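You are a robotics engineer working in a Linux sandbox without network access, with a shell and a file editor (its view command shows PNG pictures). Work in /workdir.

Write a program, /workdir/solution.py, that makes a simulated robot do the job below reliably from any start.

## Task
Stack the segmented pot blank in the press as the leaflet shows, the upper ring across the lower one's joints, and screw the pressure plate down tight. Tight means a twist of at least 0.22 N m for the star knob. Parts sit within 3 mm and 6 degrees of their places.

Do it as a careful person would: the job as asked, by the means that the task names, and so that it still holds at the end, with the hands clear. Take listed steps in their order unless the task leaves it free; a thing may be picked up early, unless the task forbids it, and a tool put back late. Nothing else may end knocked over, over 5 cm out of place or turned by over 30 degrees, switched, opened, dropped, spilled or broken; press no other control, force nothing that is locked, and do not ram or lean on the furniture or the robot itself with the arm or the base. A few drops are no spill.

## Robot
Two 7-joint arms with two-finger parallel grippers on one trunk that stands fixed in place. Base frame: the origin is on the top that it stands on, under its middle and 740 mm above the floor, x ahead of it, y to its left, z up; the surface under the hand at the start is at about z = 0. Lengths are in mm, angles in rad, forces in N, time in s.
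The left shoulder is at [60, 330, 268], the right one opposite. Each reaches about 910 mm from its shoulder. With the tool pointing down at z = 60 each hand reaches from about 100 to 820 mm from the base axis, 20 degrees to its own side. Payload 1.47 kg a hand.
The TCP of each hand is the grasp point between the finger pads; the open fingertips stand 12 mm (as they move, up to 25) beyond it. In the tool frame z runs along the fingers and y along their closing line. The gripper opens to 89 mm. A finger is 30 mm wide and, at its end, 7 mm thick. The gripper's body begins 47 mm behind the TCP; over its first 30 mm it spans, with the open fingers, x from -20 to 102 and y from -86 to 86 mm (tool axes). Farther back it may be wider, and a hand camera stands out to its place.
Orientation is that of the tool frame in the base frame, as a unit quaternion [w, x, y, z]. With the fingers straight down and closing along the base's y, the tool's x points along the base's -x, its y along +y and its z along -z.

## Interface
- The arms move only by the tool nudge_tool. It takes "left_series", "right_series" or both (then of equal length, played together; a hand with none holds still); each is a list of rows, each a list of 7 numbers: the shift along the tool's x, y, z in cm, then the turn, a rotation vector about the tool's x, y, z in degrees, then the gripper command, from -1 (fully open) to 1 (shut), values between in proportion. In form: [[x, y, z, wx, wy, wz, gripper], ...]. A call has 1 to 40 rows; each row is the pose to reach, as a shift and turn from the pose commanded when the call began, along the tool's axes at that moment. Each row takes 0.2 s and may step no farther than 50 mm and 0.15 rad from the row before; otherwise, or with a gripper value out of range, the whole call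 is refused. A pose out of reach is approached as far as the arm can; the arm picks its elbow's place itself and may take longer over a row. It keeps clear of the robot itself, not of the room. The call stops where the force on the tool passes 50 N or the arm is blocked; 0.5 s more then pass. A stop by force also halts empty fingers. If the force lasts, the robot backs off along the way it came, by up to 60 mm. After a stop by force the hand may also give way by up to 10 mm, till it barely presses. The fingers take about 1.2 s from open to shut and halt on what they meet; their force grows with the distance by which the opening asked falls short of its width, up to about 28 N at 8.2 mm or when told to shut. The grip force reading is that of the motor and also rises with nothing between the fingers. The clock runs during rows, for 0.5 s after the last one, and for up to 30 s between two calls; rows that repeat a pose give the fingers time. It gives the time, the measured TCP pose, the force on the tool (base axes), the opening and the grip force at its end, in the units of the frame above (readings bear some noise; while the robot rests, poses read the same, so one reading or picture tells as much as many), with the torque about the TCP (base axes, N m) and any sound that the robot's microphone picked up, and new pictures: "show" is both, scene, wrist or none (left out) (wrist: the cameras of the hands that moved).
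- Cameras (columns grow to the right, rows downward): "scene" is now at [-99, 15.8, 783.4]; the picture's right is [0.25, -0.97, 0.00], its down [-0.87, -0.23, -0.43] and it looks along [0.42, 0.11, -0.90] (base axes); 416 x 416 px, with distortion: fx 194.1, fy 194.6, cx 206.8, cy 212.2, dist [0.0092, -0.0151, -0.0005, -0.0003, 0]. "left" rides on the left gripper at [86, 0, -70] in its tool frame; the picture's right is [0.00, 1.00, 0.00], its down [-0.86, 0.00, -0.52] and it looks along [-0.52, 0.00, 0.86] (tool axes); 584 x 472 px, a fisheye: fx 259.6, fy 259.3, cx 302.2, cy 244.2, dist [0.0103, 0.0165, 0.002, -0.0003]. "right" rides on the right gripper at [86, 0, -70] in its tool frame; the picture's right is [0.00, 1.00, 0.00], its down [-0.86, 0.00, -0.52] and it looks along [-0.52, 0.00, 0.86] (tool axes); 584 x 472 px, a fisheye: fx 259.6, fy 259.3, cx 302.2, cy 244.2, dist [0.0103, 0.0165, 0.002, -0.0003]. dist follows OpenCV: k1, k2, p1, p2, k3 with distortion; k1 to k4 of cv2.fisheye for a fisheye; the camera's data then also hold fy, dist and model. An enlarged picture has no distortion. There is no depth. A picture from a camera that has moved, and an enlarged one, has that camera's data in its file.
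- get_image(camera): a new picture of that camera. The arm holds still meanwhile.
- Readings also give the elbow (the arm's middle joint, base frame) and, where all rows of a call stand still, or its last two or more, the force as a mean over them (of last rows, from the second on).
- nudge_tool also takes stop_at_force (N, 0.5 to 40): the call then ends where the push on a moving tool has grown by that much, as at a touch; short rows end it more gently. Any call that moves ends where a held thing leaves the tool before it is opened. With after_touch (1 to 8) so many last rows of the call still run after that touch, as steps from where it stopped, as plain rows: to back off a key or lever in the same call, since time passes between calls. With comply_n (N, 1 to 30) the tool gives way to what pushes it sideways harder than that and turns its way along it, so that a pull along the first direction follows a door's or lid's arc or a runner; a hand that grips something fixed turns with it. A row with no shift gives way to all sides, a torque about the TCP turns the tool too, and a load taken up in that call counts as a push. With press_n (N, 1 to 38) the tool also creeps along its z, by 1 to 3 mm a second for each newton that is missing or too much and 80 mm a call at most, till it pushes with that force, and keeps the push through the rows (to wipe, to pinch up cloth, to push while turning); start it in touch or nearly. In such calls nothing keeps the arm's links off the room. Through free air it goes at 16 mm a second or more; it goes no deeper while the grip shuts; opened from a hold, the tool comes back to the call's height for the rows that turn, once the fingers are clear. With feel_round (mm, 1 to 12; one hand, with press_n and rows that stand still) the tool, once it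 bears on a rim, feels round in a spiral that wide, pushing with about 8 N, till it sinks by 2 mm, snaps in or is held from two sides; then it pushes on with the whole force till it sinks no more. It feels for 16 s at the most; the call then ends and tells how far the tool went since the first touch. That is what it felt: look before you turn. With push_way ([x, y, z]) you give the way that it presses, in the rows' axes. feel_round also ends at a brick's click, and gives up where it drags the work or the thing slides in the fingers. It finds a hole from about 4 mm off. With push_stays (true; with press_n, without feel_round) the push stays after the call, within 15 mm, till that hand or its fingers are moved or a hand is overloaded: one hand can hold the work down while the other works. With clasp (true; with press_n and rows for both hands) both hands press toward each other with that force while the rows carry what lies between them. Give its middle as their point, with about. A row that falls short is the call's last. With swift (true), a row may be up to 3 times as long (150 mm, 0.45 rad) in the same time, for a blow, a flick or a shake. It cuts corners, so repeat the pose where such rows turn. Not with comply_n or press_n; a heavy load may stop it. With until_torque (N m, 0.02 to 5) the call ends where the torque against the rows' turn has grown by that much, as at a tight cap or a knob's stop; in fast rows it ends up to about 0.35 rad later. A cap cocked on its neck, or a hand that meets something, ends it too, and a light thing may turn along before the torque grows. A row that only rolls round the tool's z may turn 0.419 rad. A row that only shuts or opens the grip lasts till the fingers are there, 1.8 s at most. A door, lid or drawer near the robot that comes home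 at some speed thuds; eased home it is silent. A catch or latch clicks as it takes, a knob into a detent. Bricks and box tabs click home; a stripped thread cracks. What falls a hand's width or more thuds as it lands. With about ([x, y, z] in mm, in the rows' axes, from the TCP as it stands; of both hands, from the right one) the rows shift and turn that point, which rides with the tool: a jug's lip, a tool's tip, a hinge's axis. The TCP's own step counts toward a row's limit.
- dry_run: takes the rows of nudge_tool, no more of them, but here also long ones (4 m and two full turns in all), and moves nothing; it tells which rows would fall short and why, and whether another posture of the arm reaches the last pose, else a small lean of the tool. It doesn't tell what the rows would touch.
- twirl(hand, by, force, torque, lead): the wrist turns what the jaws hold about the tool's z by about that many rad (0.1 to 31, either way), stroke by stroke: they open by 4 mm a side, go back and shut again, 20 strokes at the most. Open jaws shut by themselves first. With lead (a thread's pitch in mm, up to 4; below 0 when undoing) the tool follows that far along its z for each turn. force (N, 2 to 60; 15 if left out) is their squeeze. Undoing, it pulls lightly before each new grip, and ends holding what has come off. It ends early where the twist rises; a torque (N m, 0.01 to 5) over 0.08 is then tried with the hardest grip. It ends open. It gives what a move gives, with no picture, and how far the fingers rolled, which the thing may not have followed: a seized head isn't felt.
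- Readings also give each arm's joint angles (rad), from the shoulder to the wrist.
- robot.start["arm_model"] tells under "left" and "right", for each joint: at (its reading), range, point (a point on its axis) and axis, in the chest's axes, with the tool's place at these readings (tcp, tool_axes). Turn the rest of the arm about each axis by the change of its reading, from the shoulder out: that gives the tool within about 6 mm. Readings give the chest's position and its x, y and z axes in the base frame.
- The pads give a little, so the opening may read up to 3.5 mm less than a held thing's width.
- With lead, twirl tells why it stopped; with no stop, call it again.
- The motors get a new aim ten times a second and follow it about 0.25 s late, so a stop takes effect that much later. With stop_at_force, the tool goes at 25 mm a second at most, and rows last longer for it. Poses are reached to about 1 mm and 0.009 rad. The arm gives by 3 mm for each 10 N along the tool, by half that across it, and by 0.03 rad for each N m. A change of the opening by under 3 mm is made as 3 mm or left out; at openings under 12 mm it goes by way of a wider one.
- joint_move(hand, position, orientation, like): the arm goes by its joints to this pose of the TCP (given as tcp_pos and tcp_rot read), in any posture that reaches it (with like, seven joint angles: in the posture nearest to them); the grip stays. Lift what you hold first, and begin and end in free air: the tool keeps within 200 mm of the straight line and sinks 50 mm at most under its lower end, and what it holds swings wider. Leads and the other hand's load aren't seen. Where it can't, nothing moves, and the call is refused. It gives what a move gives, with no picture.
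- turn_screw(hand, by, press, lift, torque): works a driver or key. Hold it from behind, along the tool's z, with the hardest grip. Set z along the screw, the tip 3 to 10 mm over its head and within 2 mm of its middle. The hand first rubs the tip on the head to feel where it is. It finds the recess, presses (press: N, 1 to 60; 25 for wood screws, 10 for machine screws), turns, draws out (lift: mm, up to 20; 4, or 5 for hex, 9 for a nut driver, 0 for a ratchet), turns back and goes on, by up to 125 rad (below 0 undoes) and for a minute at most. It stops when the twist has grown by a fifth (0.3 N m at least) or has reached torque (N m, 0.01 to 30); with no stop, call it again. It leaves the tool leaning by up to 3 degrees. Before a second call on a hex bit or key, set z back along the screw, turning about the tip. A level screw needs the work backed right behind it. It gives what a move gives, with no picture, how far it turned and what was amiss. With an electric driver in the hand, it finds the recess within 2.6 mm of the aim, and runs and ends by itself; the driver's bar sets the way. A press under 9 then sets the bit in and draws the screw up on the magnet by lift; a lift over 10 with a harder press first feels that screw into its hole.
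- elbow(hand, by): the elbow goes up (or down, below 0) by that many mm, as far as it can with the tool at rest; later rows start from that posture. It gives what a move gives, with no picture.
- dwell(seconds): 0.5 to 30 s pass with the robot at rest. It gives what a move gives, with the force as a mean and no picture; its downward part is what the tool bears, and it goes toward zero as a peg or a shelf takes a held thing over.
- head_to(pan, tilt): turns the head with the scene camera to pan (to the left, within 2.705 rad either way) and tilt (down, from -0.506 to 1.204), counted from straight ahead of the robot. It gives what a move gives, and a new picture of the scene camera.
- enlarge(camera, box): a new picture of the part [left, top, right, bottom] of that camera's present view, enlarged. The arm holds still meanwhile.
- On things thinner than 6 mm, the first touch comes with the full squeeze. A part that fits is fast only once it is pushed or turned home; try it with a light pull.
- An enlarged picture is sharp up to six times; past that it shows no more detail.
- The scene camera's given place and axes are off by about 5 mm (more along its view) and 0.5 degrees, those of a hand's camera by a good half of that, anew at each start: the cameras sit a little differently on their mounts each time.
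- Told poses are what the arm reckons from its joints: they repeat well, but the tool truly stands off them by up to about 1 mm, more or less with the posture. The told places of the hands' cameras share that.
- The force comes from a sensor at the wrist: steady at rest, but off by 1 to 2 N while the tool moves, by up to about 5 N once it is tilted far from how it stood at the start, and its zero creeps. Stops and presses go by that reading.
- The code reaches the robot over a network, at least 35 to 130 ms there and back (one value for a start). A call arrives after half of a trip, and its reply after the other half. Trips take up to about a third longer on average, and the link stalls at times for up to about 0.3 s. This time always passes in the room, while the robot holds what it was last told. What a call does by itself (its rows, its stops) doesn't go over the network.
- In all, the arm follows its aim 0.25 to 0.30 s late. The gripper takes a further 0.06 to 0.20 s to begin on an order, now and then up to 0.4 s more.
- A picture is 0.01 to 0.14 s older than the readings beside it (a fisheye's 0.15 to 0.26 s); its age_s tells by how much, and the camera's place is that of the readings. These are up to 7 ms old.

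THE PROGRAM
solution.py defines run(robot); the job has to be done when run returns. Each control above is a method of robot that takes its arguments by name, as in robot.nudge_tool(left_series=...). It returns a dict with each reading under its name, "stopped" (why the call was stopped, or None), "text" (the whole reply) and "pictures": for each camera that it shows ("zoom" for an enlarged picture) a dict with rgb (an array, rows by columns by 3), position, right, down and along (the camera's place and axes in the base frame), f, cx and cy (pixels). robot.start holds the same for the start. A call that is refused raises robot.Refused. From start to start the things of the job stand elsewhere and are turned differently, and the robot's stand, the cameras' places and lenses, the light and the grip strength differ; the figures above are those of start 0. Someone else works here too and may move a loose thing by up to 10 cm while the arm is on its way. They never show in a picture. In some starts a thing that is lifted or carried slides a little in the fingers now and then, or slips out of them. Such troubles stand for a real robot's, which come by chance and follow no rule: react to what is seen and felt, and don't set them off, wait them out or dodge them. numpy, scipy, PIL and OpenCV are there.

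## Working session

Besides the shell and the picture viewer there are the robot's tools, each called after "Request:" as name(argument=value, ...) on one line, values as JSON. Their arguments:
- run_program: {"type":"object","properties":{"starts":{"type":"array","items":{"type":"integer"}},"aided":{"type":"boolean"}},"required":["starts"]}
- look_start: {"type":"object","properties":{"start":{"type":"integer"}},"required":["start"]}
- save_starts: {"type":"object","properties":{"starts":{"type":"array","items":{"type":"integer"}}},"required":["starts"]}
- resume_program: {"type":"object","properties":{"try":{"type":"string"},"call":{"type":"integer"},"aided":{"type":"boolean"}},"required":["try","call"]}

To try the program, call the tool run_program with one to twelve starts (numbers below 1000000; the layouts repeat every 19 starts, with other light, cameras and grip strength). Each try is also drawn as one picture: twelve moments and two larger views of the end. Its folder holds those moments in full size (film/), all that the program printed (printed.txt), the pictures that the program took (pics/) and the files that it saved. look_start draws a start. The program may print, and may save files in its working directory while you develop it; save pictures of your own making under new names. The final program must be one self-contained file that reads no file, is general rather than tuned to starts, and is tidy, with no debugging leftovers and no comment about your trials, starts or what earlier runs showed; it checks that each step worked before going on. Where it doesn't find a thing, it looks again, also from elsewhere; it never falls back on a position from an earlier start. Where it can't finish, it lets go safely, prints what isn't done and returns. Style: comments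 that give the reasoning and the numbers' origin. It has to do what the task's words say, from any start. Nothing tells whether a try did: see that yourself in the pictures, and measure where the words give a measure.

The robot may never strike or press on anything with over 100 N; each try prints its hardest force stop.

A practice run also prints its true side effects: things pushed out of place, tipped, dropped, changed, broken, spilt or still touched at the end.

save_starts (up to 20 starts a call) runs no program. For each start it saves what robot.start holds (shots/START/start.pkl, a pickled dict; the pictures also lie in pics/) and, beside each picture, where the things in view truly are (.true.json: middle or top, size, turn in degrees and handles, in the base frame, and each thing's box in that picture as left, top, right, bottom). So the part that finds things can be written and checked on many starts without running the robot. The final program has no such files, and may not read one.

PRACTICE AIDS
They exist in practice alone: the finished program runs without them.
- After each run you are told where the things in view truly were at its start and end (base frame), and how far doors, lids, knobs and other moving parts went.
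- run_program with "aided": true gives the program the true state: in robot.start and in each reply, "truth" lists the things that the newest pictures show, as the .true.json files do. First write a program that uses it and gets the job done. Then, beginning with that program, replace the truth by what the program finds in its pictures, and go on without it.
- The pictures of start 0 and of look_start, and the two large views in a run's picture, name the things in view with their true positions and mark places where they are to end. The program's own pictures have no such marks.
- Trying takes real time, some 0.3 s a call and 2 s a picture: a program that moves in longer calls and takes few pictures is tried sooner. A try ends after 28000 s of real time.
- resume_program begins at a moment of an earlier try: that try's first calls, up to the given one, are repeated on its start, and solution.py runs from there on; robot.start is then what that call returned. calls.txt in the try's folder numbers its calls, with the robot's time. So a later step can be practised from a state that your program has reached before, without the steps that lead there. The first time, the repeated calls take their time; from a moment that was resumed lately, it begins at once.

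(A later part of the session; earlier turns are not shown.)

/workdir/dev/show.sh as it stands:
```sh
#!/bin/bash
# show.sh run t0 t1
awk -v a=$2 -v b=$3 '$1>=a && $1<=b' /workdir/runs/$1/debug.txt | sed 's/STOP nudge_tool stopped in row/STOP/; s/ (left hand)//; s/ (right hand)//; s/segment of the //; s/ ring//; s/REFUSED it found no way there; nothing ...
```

```bash
cd /workdir && dev/show.sh 018_start2 510 640; echo == 7; grep -B2 -A3 PRINT runs/018_start7/debug.txt | sed 's/segment of the //' | cut -c1-170
```

```text
510 gripped 23.90 [-0.3 -0.3 -0.3] [0.0 0.1 1.1]
513 STOP joint_move stopped: the held thing left the tool 0 <[376.7 -578.3 117.1] [3.7 4.4 0.7]>
513 PRINT At the second padauk upper: the padauk slipped out of the fingers.
517 FILL second padauk upper
522 pick padauk right <3.14 0.00 0.00 6.00> 39.00 0.00 (342.4 -609.5 12.0 | -18.2 117.8 -117.8) 3.32
522 PRINT At the second padauk upper: the padauk lies otherwise than it seemed to.
524 FILL second padauk upper
526 pick padauk right <0 0.00 0.00 6.00> 39.00 0.00 (349.0 -630.4 12.0 | -89.2 -13.7 13.7) 3.31
526 PRINT At the second padauk upper: the padauk lies otherwise than it seemed to.
527 FILL second padauk upper
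531 pick padauk right <3.14 0.00 -15 None> 39.00 0.00 (349.0 -630.1 12.0 | -89.2 -14.0 14.0) 3.33
537 gripped 22.00 [0.1 0.0 -0.2] [-0.3 0.0 0.6]
547 STOP 8: F 9 <[374.4 -557.1 40.9] [-0.4 0.2 0.9]>
548 STOP 3: F 3 <[374.5 -557.8 40.9] [-0.1 -0.1 1.1]>
548 put aside (363.4 -572.6 12.0 | -89.2 -14.0 14.0) [0.2 -0.3 0.0]
553 FILL second padauk upper
555 pick padauk right <0 0.00 0.00 6.00> 39.00 0.00 (363.4 -573.8 12.0 | -89.3 -12.9 12.9) 3.35
555 PRINT At the second padauk upper: the padauk lies otherwise than it seemed to.
557 FILL second padauk upper
559 pick padauk right <3.14 0.00 0.00 6.00> 39.00 0.00 (363.3 -572.9 12.0 | -89.1 -14.9 14.9) 3.26
565 gripped 22.00 [0.2 0.0 -0.4] [-0.2 0.3 0.5]
573 STOP 9: F 9 <[368.2 -585.8 33.7] [-0.2 0.2 1.3]>
574 STOP 3: F 3 <[368.2 -585.9 33.7] [-0.2 0.0 1.6]>
574 put aside (362.2 -568.4 7.2 | -36.7 -6.2 18.4) [0.1 -0.5 -0.9]
580 FILL second padauk upper
589 PRINT At the second padauk upper: the padauk is not where it was.
590 FILL second padauk upper
595 pick padauk right <0.00 0.00 0.00 None> 41.00 0.00 (361.8 -567.6 0.0 | 0.0 0.0 18.4) 2.80
601 gripped 23.90 [-0.1 -0.3 -0.3] [0.1 0.1 0.4]
609 line up second padauk upper slid (0.0 0.1 0.0 | -0.1 0.0 0.2) 1.53
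609     press (0.1 0.3 0.0 | 0.0 0.0 0.0) 0.85
612 out [0.3 0.2 -0.5] [0.0 0.1 0.2]
615 in [-0.6 0.4 2.3] [0.1 0.1 0.4]
617 STOP 4: F 4 <[394.0 -335.0 78.6] [0.2 0.2 1.1]>
617 down [-0.1 0.3 -0.1] [0.2 0.2 1.1]
618 open 28.10 [0.2 0.3 0.6]
621     press (0.1 0.3 0.0 | 0.0 0.0 0.0) 0.75
621 placed (-0.5 0.3 0.0 | -0.0 -0.0 0.1) 1.64 0.32
635     press (0.1 0.1 0.0 | 0.0 -0.0 0.0) 0.87
635 review first walnut upper (1.3 -0.3 -0.0 | 0.0 0.0 0.2) 2.32
635 review second walnut upper (1.1 -0.3 -0.0 | -0.0 -0.0 -0.1) 2.80
635 review first maple upper (0.1 -0.1 -0.0 | 0.0 -0.0 0.3) 3.53
635 review second maple upper (0.3 0.4 -0.0 | -0.0 0.0 0.0) 2.95
635 review first padauk upper (-0.3 1.0 -0.0 | -0.0 -0.0 -0.2) 2.76
635 review second padauk upper (-0.4 0.3 -0.0 | -0.0 0.0 -0.3) 2.70
635 FILL pressure plate
== 7
132 placed (-0.5 -0.8 0.0 | -0.0 -0.0 0.3) 1.74 0.16
132 FILL first maple lower ring
139 PRINT At the first maple lower ring: the maple is not where it was.
141 FILL first maple lower ring
147 pick maple left <3.14 0.28 0.00 None> 41.00 0.20 (300.9 587.1 0.0 | 0.0 -0.0 65.7) 3.45
153 gripped 0.00 [0.0 -0.1 0.1] [0.0 -0.7 0.3]
155 PRINT At the first maple lower ring: the fingers missed the maple.
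156 FILL first maple lower ring
163 pick maple left <3.14 0.28 0.00 None> 41.00 0.26 (302.9 19.6 -0.0 | 0.0 0.0 44.9) 3.61
172 gripped 24.00 [0.2 0.2 -0.3] [0.3 -0.5 0.0]
--
222 FILL first padauk lower ring
227 pick padauk left <3.14 0.28 0.00 None> 41.00 0.22 (189.2 85.9 12.0 | 81.9 44.2 44.2) 2.08
227 PRINT At the first padauk lower ring: the padauk lies otherwise than it seemed to.
229 FILL first padauk lower ring
243 pick padauk right <3.14 0.28 0.00 None> 41.00 0.77 (150.0 172.7 -0.0 | -0.0 0.0 121.9) 2.88
249 gripped 24.00 [-0.2 -0.1 -0.1] [-0.5 -0.3 0.0]
--
314 review second padauk lower ring (-0.7 0.1 0.0 | 0.0 -0.0 0.3) 2.59
314 FILL first walnut upper ring
328 PRINT At the first walnut upper ring: the walnut is not where it was.
329 FILL first walnut upper ring
332 pick walnut left <3.14 0.00 0.00 None> 41.00 0.94 (309.3 428.7 -0.0 | -0.0 0.0 87.2) 2.29
338 gripped 24.00 [0.1 0.1 -0.5] [0.3 -0.6 0.4]
--
831 STOP twirl the twist at the wrist rose to the torque asked for 0 <[351.0 191.2 132.3] [0.2 -0.5 0.5]>
831 twirl 0.02 2 [0.1 1.5 3.7] 64.80 None
838 PRINT The blank is stacked and the knob is tight.
```

```bash
cd /workdir && grep -v " out \| in \[\| open \|    press\|review\|STOP nudge\| down " runs/018_start14/debug.txt | sed 's/segment of the //; s/REFUSED it found no way there; nothing moved/REF/' | awk '$1>230' | cut -c1-190 | head -120
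```

```text
241 placed (-1.1 -0.7 0.0 | -0.0 -0.0 -0.6) 1.84 0.37
241 FILL second padauk lower ring
244 pick padauk right <3.14 0.28 0.00 None> 41.00 3.55 (170.7 244.0 -0.0 | 0.0 -0.0 -141.3) 3.02
246 FILL second padauk lower ring
246 REF right <1.29 0.66 0.03 1.31 0.15 1.40 0.60> <1.37 0.81 -0.01 1.29 -0.30 0.94 -1.88> [249.4 333.6 97.8] gaps 26.73 -11.80 -11.80
246 REF right <1.29 0.66 0.03 1.31 0.15 1.40 0.60> <1.33 0.73 0.01 1.30 -0.08 1.17 -0.64> [221.6 287.2 116.8] gaps 26.73 15.15 15.15
248 REF right <1.33 0.69 0.00 1.31 0.04 1.28 -0.03> <1.33 0.73 0.01 1.30 -0.08 1.17 -0.64> [221.6 287.2 116.8] gaps 27.16 15.15 15.15
249 REF right <1.30 0.71 0.04 1.31 -0.04 1.22 -0.32> <1.33 0.73 0.01 1.30 -0.08 1.17 -0.64> [221.6 287.2 116.8] gaps 18.50 15.15 15.15
249 REF right <1.30 0.71 0.04 1.31 -0.04 1.22 -0.32> <1.37 0.75 -0.00 1.24 -0.29 1.04 -1.91> [249.4 333.6 147.8] gaps 18.50 -9.53 -9.53
249 REF right <1.30 0.71 0.04 1.31 -0.04 1.22 -0.32> <1.33 0.73 0.02 1.27 -0.17 1.13 -1.12> [232.8 304.6 133.2] gaps 18.50 -2.14 -2.14
249 REF right <1.30 0.71 0.04 1.31 -0.04 1.22 -0.32> <1.32 0.72 0.03 1.29 -0.11 1.18 -0.72> [222.2 290.6 127.9] gaps 18.50 4.00 4.00
249 REF right <1.30 0.71 0.04 1.31 -0.04 1.22 -0.32> <1.07 0.86 0.46 1.26 -0.70 1.05 -1.69> [249.4 333.6 97.8] gaps 18.50 -11.79 -11.79
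249 REF right <1.30 0.71 0.04 1.31 -0.04 1.22 -0.32> <1.18 0.79 0.25 1.28 -0.37 1.13 -1.01> [233.4 299.2 101.9] gaps 18.50 1.42 1.42
249 REF right <1.30 0.71 0.04 1.31 -0.04 1.22 -0.32> <1.24 0.75 0.15 1.30 -0.21 1.18 -0.67> [222.8 286.3 110.8] gaps 18.50 12.42 12.42
249 REF right <1.30 0.71 0.04 1.31 -0.04 1.22 -0.32> <1.07 0.81 0.48 1.21 -0.66 1.14 -1.74> [249.4 333.6 147.8] gaps 18.50 -9.53 -9.53
249 REF right <1.30 0.71 0.04 1.31 -0.04 1.22 -0.32> <1.18 0.76 0.26 1.26 -0.35 1.18 -1.03> [228.7 300.5 126.4] gaps 18.50 2.11 2.11
249 REF right <1.30 0.71 0.04 1.31 -0.04 1.22 -0.32> <1.24 0.74 0.15 1.28 -0.20 1.20 -0.68> [219.4 287.3 123.0] gaps 18.50 7.30 7.30
249 REF right <1.30 0.71 0.04 1.31 -0.04 1.22 -0.32> <1.08 0.80 0.47 1.22 -0.52 1.32 -0.98> [221.0 289.3 130.6] gaps 18.50 -9.82 -9.82
249 REF right <1.30 0.71 0.04 1.31 -0.04 1.22 -0.32> <1.19 0.76 0.26 1.26 -0.28 1.27 -0.65> [211.2 279.6 120.4] gaps 18.50 2.74 2.74
253 REF right <0.98 0.71 0.40 1.27 -0.73 0.75 -2.30> <0.86 1.00 0.87 1.23 -1.05 1.21 -1.57> [249.4 333.6 97.8] gaps 66.82 -11.79 -11.79
253 REF right <0.98 0.71 0.40 1.27 -0.73 0.75 -2.30> <0.92 0.86 0.63 1.25 -0.89 0.98 -1.94> [287.3 360.0 150.0] gaps 66.82 18.64 18.64
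253 PRINT At the second padauk lower ring: the right arm may not go there (it found no way there; nothing moved).
253 FILL second padauk lower ring
256 REF right <1.32 0.37 -0.20 1.84 -0.80 0.36 -2.66> <1.41 0.41 0.03 1.96 -0.36 0.60 -2.11> [166.7 240.8 97.8] gaps 120.39 17.74 17.74
257 REF right <1.38 0.39 -0.10 1.90 -0.59 0.48 -2.38> <1.41 0.41 0.03 1.96 -0.36 0.60 -2.11> [166.7 240.8 97.8] gaps 66.20 17.74 17.74
258 REF right <1.34 0.32 -0.05 1.85 -0.52 0.59 -2.46> <1.41 0.41 0.03 1.96 -0.36 0.60 -2.11> [166.7 240.8 97.8] gaps 49.58 17.74 17.74
258 REF right <1.34 0.32 -0.05 1.85 -0.52 0.59 -2.46> <1.92 0.46 -0.51 1.97 0.04 0.56 -2.38> [166.7 240.8 97.8] gaps 49.58 17.74 17.74
259 REF right <1.57 0.39 -0.21 1.91 -0.28 0.58 -2.39> <1.92 0.46 -0.51 1.97 0.04 0.56 -2.38> [166.7 240.8 97.8] gaps 41.31 17.74 17.74
259 REF right <1.57 0.39 -0.21 1.91 -0.28 0.58 -2.39> <1.95 0.37 -0.55 1.94 -0.00 0.68 -2.37> [166.7 240.8 147.8] gaps 41.31 19.47 19.47
259 REF right <1.57 0.39 -0.21 1.91 -0.28 0.58 -2.39> <1.00 0.46 0.47 1.94 -0.65 0.68 -1.92> [166.7 240.8 97.8] gaps 41.31 17.74 17.74
260 REF right <1.25 0.43 0.16 1.92 -0.49 0.63 -2.14> <1.00 0.46 0.47 1.94 -0.65 0.68 -1.92> [166.7 240.8 97.8] gaps 29.80 17.74 17.74
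263 REF right <1.09 0.54 0.28 1.71 0.05 0.70 -2.40> <1.00 0.46 0.47 1.94 -0.65 0.68 -1.92> [166.7 240.8 97.8] gaps 33.31 17.74 17.74
264 REF right <1.05 0.50 0.36 1.83 -0.28 0.69 -2.17> <1.00 0.46 0.47 1.94 -0.65 0.68 -1.92> [166.7 240.8 97.8] gaps 27.79 17.74 17.74
264 PRINT At the second padauk lower ring: the right arm may not go there (it found no way there; nothing moved).
265 FILL second padauk lower ring
269 REF right <-0.47 0.18 1.53 2.35 1.33 -0.50 -1.98> <-0.89 0.22 2.02 2.68 2.90 -0.86 -2.89> [136.3 -219.9 97.8] gaps 121.44 8.22 8.22
270 REF right <-0.68 0.19 1.77 2.52 2.12 -0.67 -2.44> <-0.89 0.22 2.02 2.68 2.90 -0.86 -2.89> [136.3 -219.9 97.8] gaps 94.65 8.22 8.22
272 REF right <-0.72 0.27 1.86 2.62 2.43 -0.80 -2.56> <-0.89 0.22 2.02 2.68 2.90 -0.86 -2.89> [136.3 -219.9 97.8] gaps 52.19 8.22 8.22
273 REF right <-0.72 0.32 1.89 2.66 2.58 -0.86 -2.62> <-0.89 0.22 2.02 2.68 2.90 -0.86 -2.89> [136.3 -219.9 97.8] gaps 25.59 8.22 8.22
274 REF right <-0.87 0.56 1.94 2.43 2.69 -1.10 -2.48> <-0.89 0.22 2.02 2.68 2.90 -0.86 -2.89> [136.3 -219.9 97.8] gaps 56.73 8.22 8.22
275 REF right <-0.80 0.47 1.96 2.57 2.71 -1.01 -2.57> <-0.89 0.22 2.02 2.68 2.90 -0.86 -2.89> [136.3 -219.9 97.8] gaps 28.29 8.22 8.22
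282 REF right <-0.26 0.05 0.96 2.75 -1.06 -0.99 2.50> <-0.22 -0.23 1.13 2.68 -2.95 -0.85 2.77> [136.3 -219.9 97.8] gaps 67.06 9.28 10.08
284 REF right <-0.19 -0.08 0.99 2.72 -2.01 -0.91 2.63> <-0.22 -0.23 1.13 2.68 -2.95 -0.85 2.77> [136.3 -219.9 97.8] gaps 14.56 9.36 10.08
285 REF right <-0.20 -0.14 1.05 2.70 -2.49 -0.87 2.70> <-0.22 -0.23 1.13 2.68 -2.95 -0.85 2.77> [136.3 -219.9 97.8] gaps 24.50 9.49 10.08
287 REF right <-0.22 -0.19 1.10 2.69 -2.71 -0.86 2.72> <-0.22 -0.23 1.13 2.68 -2.95 -0.85 2.77> [136.3 -219.9 97.8] gaps 11.36 9.05 10.08
288 REF right <-0.34 -0.19 1.54 2.42 -2.74 -0.96 2.65> <-0.22 -0.23 1.13 2.68 -2.95 -0.85 2.77> [136.3 -219.9 97.8] gaps 54.73 10.08 10.08
289 REF right <-0.34 -0.25 1.37 2.55 -2.80 -0.92 2.64> <-0.22 -0.23 1.13 2.68 -2.95 -0.85 2.77> [136.3 -219.9 97.8] gaps 33.73 10.08 10.08
289 PRINT At the second padauk lower ring: the right arm may not go there (it found no way there; nothing moved).
290 FILL second padauk lower ring
301 pick padauk right <3.14 0.00 15 None> 41.00 0.00 (254.9 335.5 -0.0 | 0.0 -0.0 -164.6) 2.83
307 gripped 24.00 [0.1 0.1 -0.3] [0.2 0.0 0.2]
316 put aside (360.0 288.9 -0.0 | -0.0 -0.0 -164.5) [0.4 -0.1 -0.2]
320 FILL second padauk lower ring
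326 pick padauk right <0.00 0.28 0.00 None> 41.00 0.18 (360.1 288.3 -0.0 | -0.0 -0.0 -165.1) 3.14
333 gripped 24.00 [-0.0 0.1 -0.2] [0.1 0.1 0.1]
342 line up second padauk lower ring slid (0.1 0.1 -0.7 | -0.0 0.4 -0.0) 2.33
355 placed (-0.2 0.1 0.0 | -0.0 0.0 0.1) 1.94 0.10
367 FILL first walnut upper ring
375 pick walnut right <3.14 -0.28 0.00 None> 41.00 0.89 (364.5 401.0 -0.0 | 0.0 0.0 -103.4) 2.53
383 gripped 24.00 [0.2 0.0 -0.2] [0.2 0.4 0.2]
391 line up first walnut upper ring slid (-0.0 -0.4 -0.1 | 0.3 0.1 0.1) 1.32
391 PRINT At the first walnut upper ring: the walnut has shifted too far in the fingers.
401 put aside (330.0 228.9 -0.0 | 0.0 0.0 120.0) [0.2 0.4 -0.6]
418 FILL first walnut upper ring
423 pick walnut right <0.00 0.00 0.00 None> 41.00 0.00 (329.6 230.0 -0.0 | 0.0 -0.0 119.3) 2.77
431 gripped 24.00 [0.1 0.2 -0.6] [0.1 -0.3 0.3]
438 line up first walnut upper ring slid (0.0 -0.1 -0.3 | 0.1 -0.1 -0.1) 2.34
450 placed (0.3 -0.4 0.0 | -0.0 -0.0 0.5) 1.59 0.35
450 FILL second walnut upper ring
457 pick walnut right <0.00 0.00 0.00 None> 41.00 3.25 (195.3 -331.9 -0.0 | -0.0 -0.0 -8.8) 2.59
465 gripped 24.00 [-0.1 -0.0 -0.5] [0.2 -0.1 0.4]
470 REF right <0.83 -0.40 -0.17 2.68 1.71 -0.29 -0.72> <1.01 -0.29 0.08 2.48 0.66 0.13 0.94> [323.7 116.4 305.6] gaps 126.75 126.75 151.73
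470 REF right <0.83 -0.40 -0.17 2.68 1.71 -0.29 -0.72> <0.92 -0.34 -0.05 2.58 1.19 -0.08 0.11> [434.1 -18.6 288.1] gaps 126.75 126.75 139.47
480 line up second walnut upper ring slid (0.0 0.1 -0.6 | -0.1 0.3 0.2) 1.98
493 placed (-0.9 1.6 -0.0 | -0.0 -0.0 -0.3) 1.64 0.35
493 FILL first maple upper ring
497 pick maple right <3.14 0.28 0.00 None> 41.00 3.76 (119.5 39.0 -0.0 | -0.0 0.0 128.3) 4.02
502 gripped 24.00 [-0.0 0.1 -0.5] [0.4 0.1 0.3]
510 line up first maple upper ring slid (-0.1 -0.2 0.3 | 0.1 -0.3 0.1) 2.11
521 placed (-0.8 -1.0 0.0 | -0.0 0.0 -0.4) 1.99 0.42
521 FILL second maple upper ring
536 pick maple left <3.14 0.00 -15 None> 41.00 0.50 (444.5 472.1 0.0 | -0.0 0.0 -165.5) 3.81
546 gripped 24.00 [0.6 0.3 0.0] [0.6 -0.1 0.7]
567 put aside (360.0 378.9 -0.0 | -0.0 -0.0 -120.4) [0.4 0.4 -0.4]
572 FILL second maple upper ring
583 STOP joint_move stopped (right hand): the force on the tool passed its limit at 50 N (the readings are from after the stop) 0 <[671.7 -320.5 384.3] [-1.1 -0.1 -0.6]>
583 PRINT At the second maple upper ring: the right arm was stopped on its way (stopped (right hand): the force on the tool passed its limit at 50 N (the readings are from after the stop); t
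583 FILL second maple upper ring
585 STOP joint_move stopped (right hand): the force on the tool passed its limit at 52 N (the readings are from after the stop) 0 <[680.0 -297.9 384.5] [0.2 -3.4 -1.1]>
585 PRINT At the second maple upper ring: the right arm was stopped on its way (stopped (right hand): the force on the tool passed its limit at 52 N (the readings are from after the stop); t
585 FILL second maple upper ring
595 pick maple left <3.14 0.00 -15 None> 41.00 0.50 (365.4 375.7 0.0 | -0.0 -0.0 -120.2) 3.77
601 gripped 24.00 [0.3 -0.3 -0.5] [0.1 -0.2 0.8]
609 put aside (360.0 378.9 -0.0 | -0.0 -0.0 -120.4) [-0.1 -0.0 -0.4]
615 FILL second maple upper ring
629 pick maple right <3.14 -0.28 0.00 None> 41.00 0.53 (360.1 378.2 0.0 | 0.0 -0.0 -120.4) 4.04
640 gripped 24.00 [0.5 -0.4 -0.1] [0.2 -0.2 -0.3]
650 line up second maple upper ring slid (0.1 -0.1 0.8 | -0.0 0.2 0.2) 1.72
663 placed (0.2 -1.2 0.0 | -0.0 -0.0 -0.1) 1.81 0.52
663 FILL first padauk upper ring
671 pick padauk right <3.14 0.00 0.00 None> 41.00 5.58 (170.8 243.8 0.0 | 0.0 -0.0 -141.4) 2.83
672 FILL first padauk upper ring
679 pick padauk right <0.00 -0.28 0.00 None> 41.00 3.39 (170.5 243.0 -0.0 | -0.0 -0.0 -141.2) 3.09
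680 FILL first padauk upper ring
691 pick padauk right <0.00 0.00 0.00 None> 41.00 5.03 (134.3 -223.2 -0.0 | 0.0 -0.0 64.0) 2.90
699 gripped 24.00 [-0.2 0.1 -0.3] [0.1 0.0 0.5]
700 REF right <1.87 -0.60 -0.60 2.91 2.69 -0.80 -2.58> <0.87 -0.16 0.39 2.58 1.17 0.03 -2.65> [272.2 97.6 189.1] gaps 39.72 39.72 131.10
702 REF right <1.39 -0.38 -0.13 2.74 1.94 -0.39 -2.63> <0.87 -0.16 0.39 2.58 1.17 0.03 -2.65> [272.2 97.6 189.1] gaps 118.22 118.22 131.10
711 line up first padauk upper ring slid (-0.1 0.1 -0.1 | -0.1 -0.1 0.1) 2.03
723 placed (-0.2 0.2 -0.0 | 0.0 0.0 -0.3) 1.59 0.22
723 FILL second padauk upper ring
728 pick padauk right <0.00 0.00 0.00 None> 41.00 5.39 (170.8 243.1 -0.0 | -0.0 -0.0 -141.1) 3.06
729 FILL second padauk upper ring
736 pick padauk right <3.14 -0.28 0.00 None> 41.00 6.87 (171.1 244.0 -0.0 | 0.0 0.0 -141.0) 2.81
737 FILL second padauk upper ring
746 pick padauk right <0 -0.52 -15 None> 41.00 0.23 (170.2 242.6 -0.0 | 0.0 -0.0 -141.2) 3.21
751 gripped 24.00 [0.2 -0.1 0.4] [0.6 -0.1 0.1]
762 put aside (360.0 378.9 0.0 | -0.0 0.0 84.1) [0.2 0.4 0.8]
767 FILL second padauk upper ring
770 pick padauk right <0.00 -0.28 0.00 None> 41.00 0.07 (360.2 378.7 -0.0 | 0.0 -0.0 83.6) 2.86
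```

```bash
cd /workdir && grep -h "calibrated" runs/018_start*/debug.txt | cut -c1-130; grep -c calibrated runs/018_start*/debug.txt | tr '\n' ' '; echo; grep -A12 "^1057 t" runs/014_start4/debug.txt | head -0;  grep -h "right_joint angles" runs/014_start4/debug.txt | head -2; for s in 1 10; do echo == $s;  grep -A60 "FILL star knob" runs/018_start$s/debug.txt | sed 's/segment of the //; s/REFUSED it found no way there; nothing moved/REF/' | cut -c1-170| head -50; done
```

```text
48 calibrated right 3 (348.9 190.4 0.0 | 0.0 -0.0 -179.9) 0.91 (1.6 1.8 -0.6 | -0.1 0.0 -0.0)
68 calibrated left 3 (350.2 189.4 0.0 | 0.0 -0.0 -179.9) 0.89 (2.1 0.5 2.5 | -0.2 -0.0 -0.1)
44 calibrated right 3 (349.0 40.4 0.0 | -0.0 -0.0 0.2) 0.90 (-1.3 -1.1 0.4 | 0.1 0.1 0.1)
65 calibrated left 3 (349.6 39.7 0.0 | -0.0 -0.0 -0.0) 0.93 (0.4 -0.2 1.0 | -0.0 -0.1 -0.1)
44 calibrated right 3 (351.0 -9.4 -0.0 | 0.0 -0.0 179.7) 0.89 (1.6 2.7 2.6 | -0.1 0.0 -0.1)
65 calibrated left 3 (350.0 -8.8 -0.0 | 0.0 0.0 179.9) 0.87 (0.8 -1.9 -3.6 | 0.0 0.2 0.1)
43 calibrated right 3 (351.0 -110.0 0.0 | 0.0 -0.0 -0.1) 0.80 (0.3 -0.2 0.2 | 0.0 0.1 0.0)
63 calibrated left 3 (350.2 -109.7 0.0 | 0.0 -0.0 -0.1) 0.85 (-1.8 -0.7 0.3 | -0.1 0.2 0.2)
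46 calibrated right 3 (300.9 40.7 0.0 | 0.0 0.0 0.1) 0.89 (-0.6 3.0 4.8 | 0.1 -0.0 0.0)
67 calibrated left 3 (298.2 43.1 0.0 | -0.0 0.0 0.1) 0.56 (-4.0 0.0 1.7 | -0.2 0.0 0.1)
45 calibrated right 3 (349.3 90.2 0.0 | 0.0 0.0 180.0) 0.86 (-1.0 1.4 3.1 | 0.0 0.0 0.0)
65 calibrated left 3 (349.7 89.6 0.0 | 0.0 -0.0 -179.6) 0.88 (1.5 0.9 5.1 | 0.0 0.2 0.1)
50 calibrated right 3 (350.2 191.2 0.0 | 0.0 -0.0 -0.3) 0.83 (-1.3 -2.5 5.4 | 0.1 0.0 0.0)
70 calibrated left 3 (350.0 190.4 0.0 | -0.0 -0.0 -0.0) 0.85 (0.5 -1.8 6.9 | 0.2 0.2 0.1)
42 calibrated right 3 (349.9 -310.1 0.0 | 0.0 -0.0 -0.0) 0.89 (-3.0 -1.0 4.9 | 0.0 -0.0 0.1)
61 calibrated left 2 (350.5 -309.6 0.0 | 0.0 -0.0 0.0) 0.92 (2.2 1.5 -1.5 | -0.2 0.1 -0.0)
49 calibrated right 3 (349.8 189.7 0.0 | -0.0 -0.0 -0.3) 0.87 (-0.2 -0.9 -0.4 | 0.1 -0.0 0.0)
68 calibrated left 3 (350.4 190.2 0.0 | -0.0 0.0 0.1) 0.87 (2.0 2.4 4.4 | 0.0 0.2 0.1)
49 calibrated right 3 (350.4 190.7 0.0 | -0.0 -0.0 0.0) 0.94 (3.3 -2.7 -1.4 | -0.3 -0.0 -0.1)
68 calibrated left 3 (350.2 190.1 0.0 | -0.0 -0.0 0.5) 0.85 (1.7 1.0 3.4 | 0.0 0.1 -0.0)
44 calibrated right 3 (350.1 -9.6 -0.0 | 0.0 -0.0 -0.1) 0.92 (-0.3 -1.5 0.8 | 0.1 -0.1 -0.1)
64 calibrated left 3 (351.1 -9.0 -0.0 | 0.0 -0.0 -0.3) 0.82 (1.4 -2.1 -1.3 | 0.1 -0.2 -0.2)
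48 calibrated right 3 (350.2 189.4 0.0 | -0.0 -0.0 0.1) 0.89 (-1.0 -0.7 -0.7 | -0.2 0.0 0.1)
68 calibrated left 3 (350.9 189.4 0.0 | -0.0 -0.0 0.0) 0.83 (-0.1 -1.7 5.5 | -0.0 0.1 0.1)
runs/018_start0/debug.txt:2 runs/018_start1/debug.txt:2 runs/018_start10/debug.txt:2 runs/018_start11/debug.txt:2 runs/018_start14/debug.txt:2 runs/018_start17/debug.txt:2 runs/018_start18/debug.txt:2 runs/018_start2/debug.txt:2 runs/018_start3/debug.txt:2 runs/018_start5/debug.txt:2 runs/018_start6/debug.txt:2 runs/018_start7/debug.txt:2 
== 1
599 FILL star knob
608 REF left <-0.66 -0.28 0.12 2.30 1.40 0.46 -1.35> <0.57 -0.58 -0.44 2.95 2.79 -0.76 -2.69> [173.1 345.5 93.9] gaps 174.87 23.46 23.46
610 REF left <-0.10 -0.44 -0.10 2.66 2.00 -0.13 -1.90> <0.57 -0.58 -0.44 2.95 2.79 -0.76 -2.69> [173.1 345.5 93.9] gaps 129.66 23.46 23.46
611 REF left <0.29 -0.53 -0.30 2.82 2.34 -0.46 -2.22> <0.57 -0.58 -0.44 2.95 2.79 -0.76 -2.69> [173.1 345.5 93.9] gaps 91.40 23.46 23.46
612 REF left <0.48 -0.58 -0.39 2.90 2.52 -0.62 -2.38> <0.57 -0.58 -0.44 2.95 2.79 -0.76 -2.69> [173.1 345.5 93.9] gaps 59.83 23.46 23.46
613 REF left <0.60 -0.74 -0.41 2.85 2.67 -0.92 -2.52> <0.57 -0.58 -0.44 2.95 2.79 -0.76 -2.69> [173.1 345.5 93.9] gaps 46.77 23.46 23.46
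620 REF left <1.80 0.30 -2.05 2.93 -1.41 -0.84 1.19> <2.31 0.58 -2.70 2.95 -2.80 -0.76 2.43> [173.1 345.5 93.9] gaps 86.26 23.48 23.48
622 REF left <1.96 0.49 -2.29 2.95 -2.05 -0.86 1.76> <2.31 0.58 -2.70 2.95 -2.80 -0.76 2.43> [173.1 345.5 93.9] gaps 64.80 23.48 23.48
623 REF left <2.02 0.60 -2.42 2.97 -2.36 -0.86 2.00> <2.31 0.58 -2.70 2.95 -2.80 -0.76 2.43> [173.1 345.5 93.9] gaps 46.21 23.48 23.48
624 REF left <1.95 0.83 -2.45 2.90 -2.40 -1.15 2.00> <2.31 0.58 -2.70 2.95 -2.80 -0.76 2.43> [173.1 345.5 93.9] gaps 49.88 23.48 23.48
625 REF left <2.01 0.76 -2.51 2.94 -2.54 -1.00 2.10> <2.31 0.58 -2.70 2.95 -2.80 -0.76 2.43> [173.1 345.5 93.9] gaps 31.76 23.48 23.48
625 PRINT At the star knob: the left arm may not go there (it found no way there; nothing moved).
626 FILL star knob
633 REF left <0.83 -0.24 -0.85 2.94 1.49 -0.80 -0.73> <0.57 -0.58 -0.44 2.95 2.79 -0.76 -1.64> [173.1 345.5 93.9] gaps 96.28 14.45 14.45
635 REF left <0.69 -0.40 -0.63 2.95 2.15 -0.78 -1.19> <0.57 -0.58 -0.44 2.95 2.79 -0.76 -1.64> [173.1 345.5 93.9] gaps 68.70 14.45 14.45
636 REF left <0.64 -0.49 -0.53 2.95 2.46 -0.77 -1.40> <0.57 -0.58 -0.44 2.95 2.79 -0.76 -1.64> [173.1 345.5 93.9] gaps 43.93 14.45 14.45
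636 REF left <0.64 -0.49 -0.53 2.95 2.46 -0.77 -1.40> <0.56 -0.72 -0.39 2.87 2.84 -0.98 -1.65> [173.1 345.5 143.9] gaps 43.93 15.95 15.95
641 REF left <1.21 0.11 -1.02 2.58 -0.20 -0.65 -2.32> <2.31 0.58 -2.70 2.95 -2.80 -0.76 -2.81> [173.1 345.5 93.9] gaps 151.00 14.46 14.46
643 REF left <1.72 0.38 -1.83 2.76 -1.49 -0.74 -2.56> <2.31 0.58 -2.70 2.95 -2.80 -0.76 -2.81> [173.1 345.5 93.9] gaps 126.47 12.66 14.46
645 REF left <1.99 0.51 -2.25 2.86 -2.12 -0.77 -2.71> <2.31 0.58 -2.70 2.95 -2.80 -0.76 -2.81> [173.1 345.5 93.9] gaps 88.14 12.17 14.46
646 REF left <2.11 0.56 -2.46 2.92 -2.43 -0.78 -2.80> <2.31 0.58 -2.70 2.95 -2.80 -0.76 -2.81> [173.1 345.5 93.9] gaps 32.37 11.52 14.46
647 REF left <2.10 0.74 -2.51 2.84 -2.49 -1.02 -2.75> <2.31 0.58 -2.70 2.95 -2.80 -0.76 -2.81> [173.1 345.5 93.9] gaps 32.57 13.50 14.46
652 REF left <1.86 0.83 -2.53 2.96 -2.14 -1.12 0.82> <1.66 0.94 -2.36 3.03 -2.41 -1.02 2.80> [173.1 345.5 93.9] gaps 60.86 14.46 14.46
654 REF left <1.70 0.93 -2.41 3.01 -2.24 -1.12 1.76> <1.66 0.94 -2.36 3.03 -2.41 -1.02 2.80> [173.1 345.5 93.9] gaps 42.61 14.46 14.46
656 REF left <1.62 0.99 -2.36 3.03 -2.29 -1.12 2.21> <1.66 0.94 -2.36 3.03 -2.41 -1.02 2.80> [173.1 345.5 93.9] gaps 32.37 14.46 14.46
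657 REF left <1.59 1.02 -2.33 3.04 -2.31 -1.12 2.45> <1.66 0.94 -2.36 3.03 -2.41 -1.02 2.80> [173.1 345.5 93.9] gaps 26.42 14.46 14.46
658 REF left <1.50 1.07 -2.09 2.98 -2.22 -1.12 2.09> <1.66 0.94 -2.36 3.03 -2.41 -1.02 2.80> [173.1 345.5 93.9] gaps 49.67 14.46 14.46
659 REF left <1.54 1.06 -2.21 3.01 -2.29 -1.11 2.40> <1.66 0.94 -2.36 3.03 -2.41 -1.02 2.80> [173.1 345.5 93.9] gaps 33.73 14.46 14.46
659 PRINT At the star knob: the left arm may not go there (it found no way there; nothing moved).
660 FILL star knob
681 pick knob right <0.00 0.28 0.00 None> 61.00 2.72 (181.4 350.4 0.0 | -0.0 -0.0 53.3) 2.97
690 gripped 43.70 [-0.1 0.2 0.2] [0.0 0.5 0.9]
693 STOP joint_move stopped (right hand): the held thing left the tool 0 <[299.6 352.2 91.6] [4.8 -2.1 0.1]>
693 PRINT At the star knob: the knob slipped out of the fingers.
697 FILL star knob
711 pick knob left <0.00 0.00 0.00 None> 61.00 2.67 (213.0 359.0 0.0 | 0.0 0.0 44.5) 3.12
722 gripped 43.90 [0.0 0.0 -0.0] [0.4 0.0 0.3]
723 REF left <0.91 -0.55 -0.79 2.84 2.59 -0.78 -1.76> <0.85 -0.35 -0.39 2.59 1.30 0.09 -0.88> [503.6 156.9 246.4] gaps 61.28 61.28 143.81
724 REF left <0.89 -0.44 -0.60 2.71 1.96 -0.35 -1.33> <0.85 -0.35 -0.39 2.59 1.30 0.09 -0.88> [503.6 156.9 246.4] gaps 129.05 129.05 143.81
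733 line up star knob slid (0.1 -0.0 -1.2 | 0.0 0.3 -0.0) 2.13
733     press (0.4 0.1 -0.0 | 0.0 0.0 -0.0) 0.98
738 STOP nudge_tool stopped in row 8 (left hand): F 8 <[349.7 40.1 140.7] [-0.6 0.7 0.1]>
739 on rod [-0.1 -0.1 11.6] -2.42 [-1.2 1.1 2.7]
745 STOP nudge_tool stopped in row 1 (left hand): it sank and bears again, or is held from two sides 1 <[349.4 40.5 136.8] [0.3 0.5 0.9]>
745 felt round stopped in row 1 (left hand): it sank and bears again, or is held from two sides; the commanded pose is now the measured one <chest axes: [[1.0, 0.0, 0.0],
747 STOP nudge_tool stopped in row 4 (left hand): F 6 <[349.4 40.5 136.8] [0.1 0.3 0.9]>
747 thread [-0.4 0.4 7.7] [0.1 0.3 0.9]
814 twirl 18.33 7 [0.8 -0.1 3.7] 65.10 None
877 twirl 15.71 6 [0.1 0.0 0.7] 65.10 None
914 STOP twirl the twist at the wrist rose to the torque asked for 0 <[350.1 39.8 128.2] [-0.3 -0.1 0.5]>
== 10
721 FILL star knob
732 REF left <-1.13 -0.35 0.33 2.27 1.40 0.33 -1.12> <-0.06 -0.76 -0.36 2.89 2.85 -1.00 -2.26> [137.2 402.5 143.9] gaps 175.53 14.97 14.97
734 REF left <-0.55 -0.56 -0.05 2.59 2.08 -0.35 -1.65> <-0.06 -0.76 -0.36 2.89 2.85 -1.00 -2.26> [137.2 402.5 143.9] gaps 138.27 14.97 14.97
735 REF left <-0.25 -0.68 -0.24 2.75 2.41 -0.69 -1.90> <-0.06 -0.76 -0.36 2.89 2.85 -1.00 -2.26> [137.2 402.5 143.9] gaps 105.36 14.97 14.97
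736 REF left <-0.10 -0.74 -0.33 2.83 2.59 -0.86 -2.02> <-0.06 -0.76 -0.36 2.89 2.85 -1.00 -2.26> [137.2 402.5 143.9] gaps 62.55 14.97 14.97
736 REF left <-0.10 -0.74 -0.33 2.83 2.59 -0.86 -2.02> <-0.05 -0.84 -0.32 2.78 2.89 -1.18 -2.27> [137.2 402.5 193.9] gaps 62.55 18.16 18.16
743 REF left <1.58 0.58 -2.24 2.97 -1.92 -0.78 1.93> <1.76 0.60 -2.76 2.97 -2.83 -0.76 2.90> [137.2 402.5 93.9] gaps 60.87 15.51 15.51
745 REF left <1.56 0.64 -2.43 2.99 -2.31 -0.82 2.32> <1.76 0.60 -2.76 2.97 -2.83 -0.76 2.90> [137.2 402.5 93.9] gaps 46.11 15.51 15.51
746 REF left <1.54 0.68 -2.53 3.00 -2.50 -0.84 2.49> <1.76 0.60 -2.76 2.97 -2.83 -0.76 2.90> [137.2 402.5 93.9] gaps 27.13 15.51 15.51
746 REF left <1.54 0.68 -2.53 3.00 -2.50 -0.84 2.49> <1.65 0.64 -2.65 2.98 -2.67 -0.80 2.69> [156.8 390.5 92.7] gaps 27.13 19.83 19.83
746 REF left <1.54 0.68 -2.53 3.00 -2.50 -0.84 2.49> <1.64 0.86 -2.76 2.79 -2.78 -1.21 2.75> [156.8 390.5 192.7] gaps 27.13 22.37 22.37
746 PRINT At the star knob: the left arm may not go there (it found no way there; nothing moved).
747 FILL star knob
747 REF left <1.55 0.79 -2.57 2.94 -2.56 -0.99 2.54> <1.76 0.60 -2.76 2.97 -2.83 -0.76 1.85> [137.2 402.5 93.9] gaps 29.89 10.74 10.74
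747 REF left <1.55 0.79 -2.57 2.94 -2.56 -0.99 2.54> <1.65 0.70 -2.67 2.96 -2.70 -0.88 2.19> [156.0 392.3 109.4] gaps 29.89 21.44 21.44
749 REF left <1.46 0.80 -2.52 2.74 -2.68 -0.72 2.22> <1.76 0.60 -2.76 2.97 -2.83 -0.76 1.85> [137.2 402.5 93.9] gaps 89.93 10.74 10.74
749 PRINT At the star knob: the left arm finds no clear way.
749 FILL star knob
755 pick knob left <1.05 0.28 0.00 None> 61.00 8.17 (142.3 399.2 -0.0 | -0.0 0.0 44.0) 2.19
763 gripped 43.50 [0.2 -0.2 0.7] [0.0 -0.6 0.4]
764 REF left <1.00 0.48 -1.97 2.78 -2.68 -0.91 2.48> <0.21 -0.42 0.19 2.88 -1.16 -0.54 1.72> [340.2 29.6 237.1] gaps 37.61 37.61 92.02
769 REF left <0.26 -0.42 0.15 2.88 -1.16 -0.52 1.72> <-0.04 -0.28 0.08 2.74 -0.63 0.22 0.72> [481.3 305.5 158.2] gaps 92.53 92.53 115.20
779 STOP nudge_tool stopped in row 8 (left hand): F 9 <[336.7 443.2 33.5] [0.0 -0.8 0.9]>
780 STOP nudge_tool stopped in row 2 (left hand): F 3 <[336.8 443.2 33.5] [0.0 -0.9 0.8]>
780 put aside (330.0 443.7 -0.0 | 0.0 0.0 -61.0) [0.5 -0.4 0.5]
786 FILL star knob
799 pick knob left <5.24 0.00 0.00 None> 61.00 0.00 (330.1 443.6 -0.0 | 0.0 0.0 0.7) 2.74
808 gripped 43.50 [0.5 0.4 0.1] [0.2 -0.4 0.2]
814 line up star knob slid (0.1 0.1 0.6 | -0.2 -0.0 -0.0) 1.92
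814     press (-0.2 -0.2 -0.0 | -0.0 0.0 -0.0) 0.91
818 on rod [0.5 -1.0 11.0] -2.98 [0.8 -3.2 0.3]
819 STOP nudge_tool stopped in row 3 (left hand): F 6 <[350.8 -10.0 136.9] [1.3 -3.7 -0.2]>
819 thread [0.7 -1.3 9.6] [1.3 -3.7 -0.2]
885 twirl 18.33 7 [-0.0 -0.4 4.3] 64.80 None
950 twirl 15.71 6 [-0.2 -0.2 0.5] 64.80 None
987 STOP twirl the twist at the wrist rose to the torque asked for 0 <[349.9 -8.5 127.0] [-0.1 -0.2 0.0]>
987 twirl 4.47 4 [-0.2 0.2 -0.3] 65.30 None
995 PRINT The blank is stacked and the knob is tight.
```

```bash
cd /workdir && for d in runs/018_start*; do echo $d $(grep " thread \| twirl [0-9]\| on rod" $d/debug.txt | sed 's/ None//; s/^[0-9]* //' | tr '\n' '|'); done | cut -c1-330; grep -h -A3 "line up pressure" runs/018_start*/debug.txt | grep -v "   press" | cut -c1-120
```

```text
runs/018_start0 on rod [0.5 -0.4 42.1] -3.93 [-0.3 -0.4 -0.5]|on rod [-0.3 0.4 10.7] -3.29 [-1.1 -0.2 0.5]|thread [-0.9 0.4 8.4] [-0.9 -0.4 0.8]|twirl 19.20 7 [-0.0 -0.2 4.1] 64.80|twirl 15.71 6 [-0.0 -0.3 0.0] 64.80|twirl 3.18 4 [0.1 -0.3 -1.2] 64.80|
runs/018_start1 on rod [-0.0 0.3 41.7] -4.27 [0.4 -0.1 -1.5]|on rod [-0.1 -0.1 11.6] -2.42 [-1.2 1.1 2.7]|thread [-0.4 0.4 7.7] [0.1 0.3 0.9]|twirl 18.33 7 [0.8 -0.1 3.7] 65.10|twirl 15.71 6 [0.1 0.0 0.7] 65.10|twirl 4.47 4 [0.3 -0.3 -0.9] 65.10|
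runs/018_start10 on rod [0.3 0.3 42.3] -3.74 [0.0 0.0 -1.4]|on rod [0.5 -1.0 11.0] -2.98 [0.8 -3.2 0.3]|thread [0.7 -1.3 9.6] [1.3 -3.7 -0.2]|twirl 18.33 7 [-0.0 -0.4 4.3] 64.80|twirl 15.71 6 [-0.2 -0.2 0.5] 64.80|twirl 4.47 4 [-0.2 0.2 -0.3] 65.30|
runs/018_start11 on rod [0.4 0.1 42.6] -3.39 [0.4 0.2 -0.5]|on rod [-0.1 0.3 11.4] -2.64 [-0.3 -0.2 1.8]|thread [-0.9 -0.3 7.6] [0.4 0.5 -0.4]|twirl 18.50 7 [-0.3 0.6 4.2] 64.80|twirl 16.41 6 [-1.4 -0.4 0.6] 64.80|twirl 3.18 4 [-0.8 -0.8 -0.2] 64.80|
runs/018_start14 on rod [-0.1 0.5 43.2] -2.81 [0.0 -0.6 0.8]|on rod [0.0 -0.1 9.9] -4.10 [0.2 -0.2 -0.3]|thread [0.2 -0.4 8.4] [0.3 -0.1 0.2]|twirl 18.33 7 [-0.1 -0.2 3.8] 65.20|twirl 15.71 6 [0.0 -0.4 0.3] 65.20|twirl 4.03 4 [-0.3 -1.1 -0.2] 65.20|
runs/018_start17 on rod [0.3 -0.0 41.7] -4.28 [0.1 0.6 -1.4]|on rod [0.2 0.1 10.4] -3.63 [2.4 2.1 -0.1]|thread [0.6 0.1 9.3] [1.0 0.6 -0.1]|twirl 18.50 7 [0.2 -0.6 4.6] 64.80|twirl 15.71 6 [0.1 -0.9 1.9] 64.80|twirl 3.89 4 [0.3 -0.1 1.5] 64.80|
runs/018_start18 on rod [0.5 0.0 41.8] -4.23 [-0.2 0.1 -1.1]|on rod [0.3 -0.2 10.9] -3.11 [-0.5 0.0 -0.8]|thread [-0.1 0.2 8.8] [-0.4 0.2 -0.1]|twirl 19.20 7 [-0.3 0.7 3.4] 64.80|twirl 15.71 6 [0.1 0.0 0.2] 64.80|twirl 3.18 4 [0.6 0.3 -0.5] 64.80|
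runs/018_start2 on rod [-0.6 0.0 41.9] -4.13 [0.0 0.0 -0.5]|on rod [0.5 -0.4 10.2] -3.85 [2.1 -0.2 0.3]|thread [0.5 -0.4 10.2] [0.7 -0.1 0.9]|twirl 19.20 7 [-0.1 -0.5 4.6] 64.80|twirl 15.71 6 [-0.5 0.1 1.9] 64.80|twirl 3.19 4 [0.0 -0.3 1.0] 64.80|
runs/018_start3 on rod [0.4 0.2 42.3] -3.69 [0.7 -1.2 -1.1]|on rod [0.2 -0.0 9.7] -4.33 [0.1 -1.6 -0.5]|thread [-0.2 -0.3 8.7] [0.3 -0.9 0.3]|twirl 19.20 7 [-0.2 -0.2 5.7] 66.00|twirl 15.71 6 [-0.5 -0.1 2.7] 64.80|twirl 3.18 4 [-0.5 -0.5 1.5] 64.80|
runs/018_start5 on rod [-0.2 -0.1 42.1] -3.89 [-0.2 0.2 -0.6]|on rod [0.2 -0.4 10.4] -3.63 [-1.0 -1.2 0.0]|thread [0.0 -0.7 8.8] [-0.3 -0.2 0.7]|twirl 19.20 7 [-0.5 -0.8 4.2] 64.90|twirl 15.71 6 [-0.8 0.4 -0.0] 64.90|twirl 3.18 4 [-0.4 -0.1 -0.6] 64.90|
runs/018_start6 on rod [0.2 0.0 42.0] -3.97 [-1.2 -0.1 -1.1]|on rod [0.4 0.2 9.9] -4.08 [0.9 0.0 -0.3]|thread [0.5 0.3 9.1] [0.6 -0.4 0.6]|twirl 18.33 7 [-0.0 -0.3 5.8] 65.20|twirl 15.71 6 [-0.0 0.0 1.9] 65.20|twirl 4.05 4 [-0.2 -0.7 0.2] 65.20|
runs/018_start7 on rod [-0.1 0.2 42.2] -3.84 [0.6 0.1 -0.5]|on rod [-0.1 -0.1 9.4] -4.64 [0.4 -0.2 0.0]|thread [-0.3 0.3 8.3] [0.2 0.2 0.3]|twirl 19.20 7 [-0.3 1.3 2.1] 64.80|twirl 15.71 6 [-0.2 0.8 -3.2] 65.60|twirl 3.19 3 [0.3 0.5 -3.6] 64.80|twirl 0.02 2 [0.1 1.5 3.7] 64.80|
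544 line up pressure plate slid (-0.1 0.4 -1.1 | -0.0 -0.0 -0.0) 1.99
550 on rod [0.5 -0.4 42.1] -3.93 [-0.3 -0.4 -0.5]
554 STOP nudge_tool stopped in row 7 (left hand): F 7 <[350.9 190.1 104.6] [-0.3 -0.3 0.6]>
--
585 line up pressure plate slid (-0.6 0.1 -2.1 | -0.1 0.1 -0.0) 1.86
591 on rod [-0.0 0.3 41.7] -4.27 [0.4 -0.1 -1.5]
595 STOP nudge_tool stopped in row 7 (right hand): F 7 <[349.3 40.9 105.9] [0.3 -0.4 0.5]>
--
708 line up pressure plate slid (-0.0 0.5 -0.8 | 0.1 -0.2 0.0) 1.76
713 on rod [0.3 0.3 42.3] -3.74 [0.0 0.0 -1.4]
717 STOP nudge_tool stopped in row 7 (right hand): F 7 <[351.3 -8.4 104.6] [-0.2 -0.3 -0.4]>
--
613 line up pressure plate slid (0.2 0.1 -1.3 | -0.2 0.0 0.0) 1.94
616 on rod [0.4 0.1 42.6] -3.39 [0.4 0.2 -0.5]
617 STOP nudge_tool stopped in row 2 (right hand): F 10 <[351.1 -110.2 148.0] [0.4 0.5 -1.4]>
--
828 line up pressure plate slid (-0.1 -0.3 -0.6 | -0.1 -0.0 -0.0) 1.89
832 on rod [-0.1 0.5 43.2] -2.81 [0.0 -0.6 0.8]
833 STOP nudge_tool stopped in row 2 (right hand): F 10 <[300.8 41.8 147.5] [0.2 -0.1 -1.3]>
--
706 line up pressure plate slid (-0.6 0.0 -0.4 | 0.2 -0.3 -0.0) 1.92
712 on rod [0.3 -0.0 41.7] -4.28 [0.1 0.6 -1.4]
716 STOP nudge_tool stopped in row 7 (left hand): F 7 <[355.7 85.2 103.4] [-0.1 0.7 0.4]>
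--
585 line up pressure plate slid (0.3 -0.3 -0.8 | -0.1 0.1 -0.0) 1.97
590 on rod [0.5 0.0 41.8] -4.23 [-0.2 0.1 -1.1]
595 STOP nudge_tool stopped in row 7 (right hand): F 7 <[350.0 191.4 104.6] [-0.2 -0.2 0.1]>
--
656 line up pressure plate slid (-0.1 -0.1 -0.4 | 0.1 0.1 -0.0) 1.93
661 on rod [-0.6 0.0 41.9] -4.13 [0.0 0.0 -0.5]
666 STOP nudge_tool stopped in row 7 (right hand): F 7 <[350.6 -309.4 104.6] [0.1 0.1 0.7]>
--
613 line up pressure plate slid (0.4 0.3 -1.4 | -0.0 -0.1 -0.0) 1.85
619 on rod [0.4 0.2 42.3] -3.69 [0.7 -1.2 -1.1]
624 STOP nudge_tool stopped in row 7 (left hand): F 7 <[351.4 190.4 105.2] [0.4 -0.8 0.4]>
--
608 line up pressure plate slid (0.2 -0.3 -0.2 | -0.2 0.0 -0.0) 1.96
611 on rod [-0.2 -0.1 42.1] -3.89 [-0.2 0.2 -0.6]
616 STOP nudge_tool stopped in row 8 (left hand): F 8 <[351.3 189.9 104.1] [-0.2 0.5 1.0]>
--
696 line up pressure plate slid (0.0 -0.1 -1.1 | 0.0 0.1 -0.0) 2.26
699 on rod [0.2 0.0 42.0] -3.97 [-1.2 -0.1 -1.1]
704 STOP nudge_tool stopped in row 7 (right hand): F 7 <[354.3 -5.0 103.4] [-0.9 -0.3 0.2]>
--
608 line up pressure plate slid (0.1 -0.3 -0.1 | -0.1 -0.1 -0.0) 1.86
614 on rod [-0.1 0.2 42.2] -3.84 [0.6 0.1 -0.5]
619 STOP nudge_tool stopped in row 7 (left hand): F 7 <[351.5 189.9 104.1] [0.5 -0.2 0.9]>
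```

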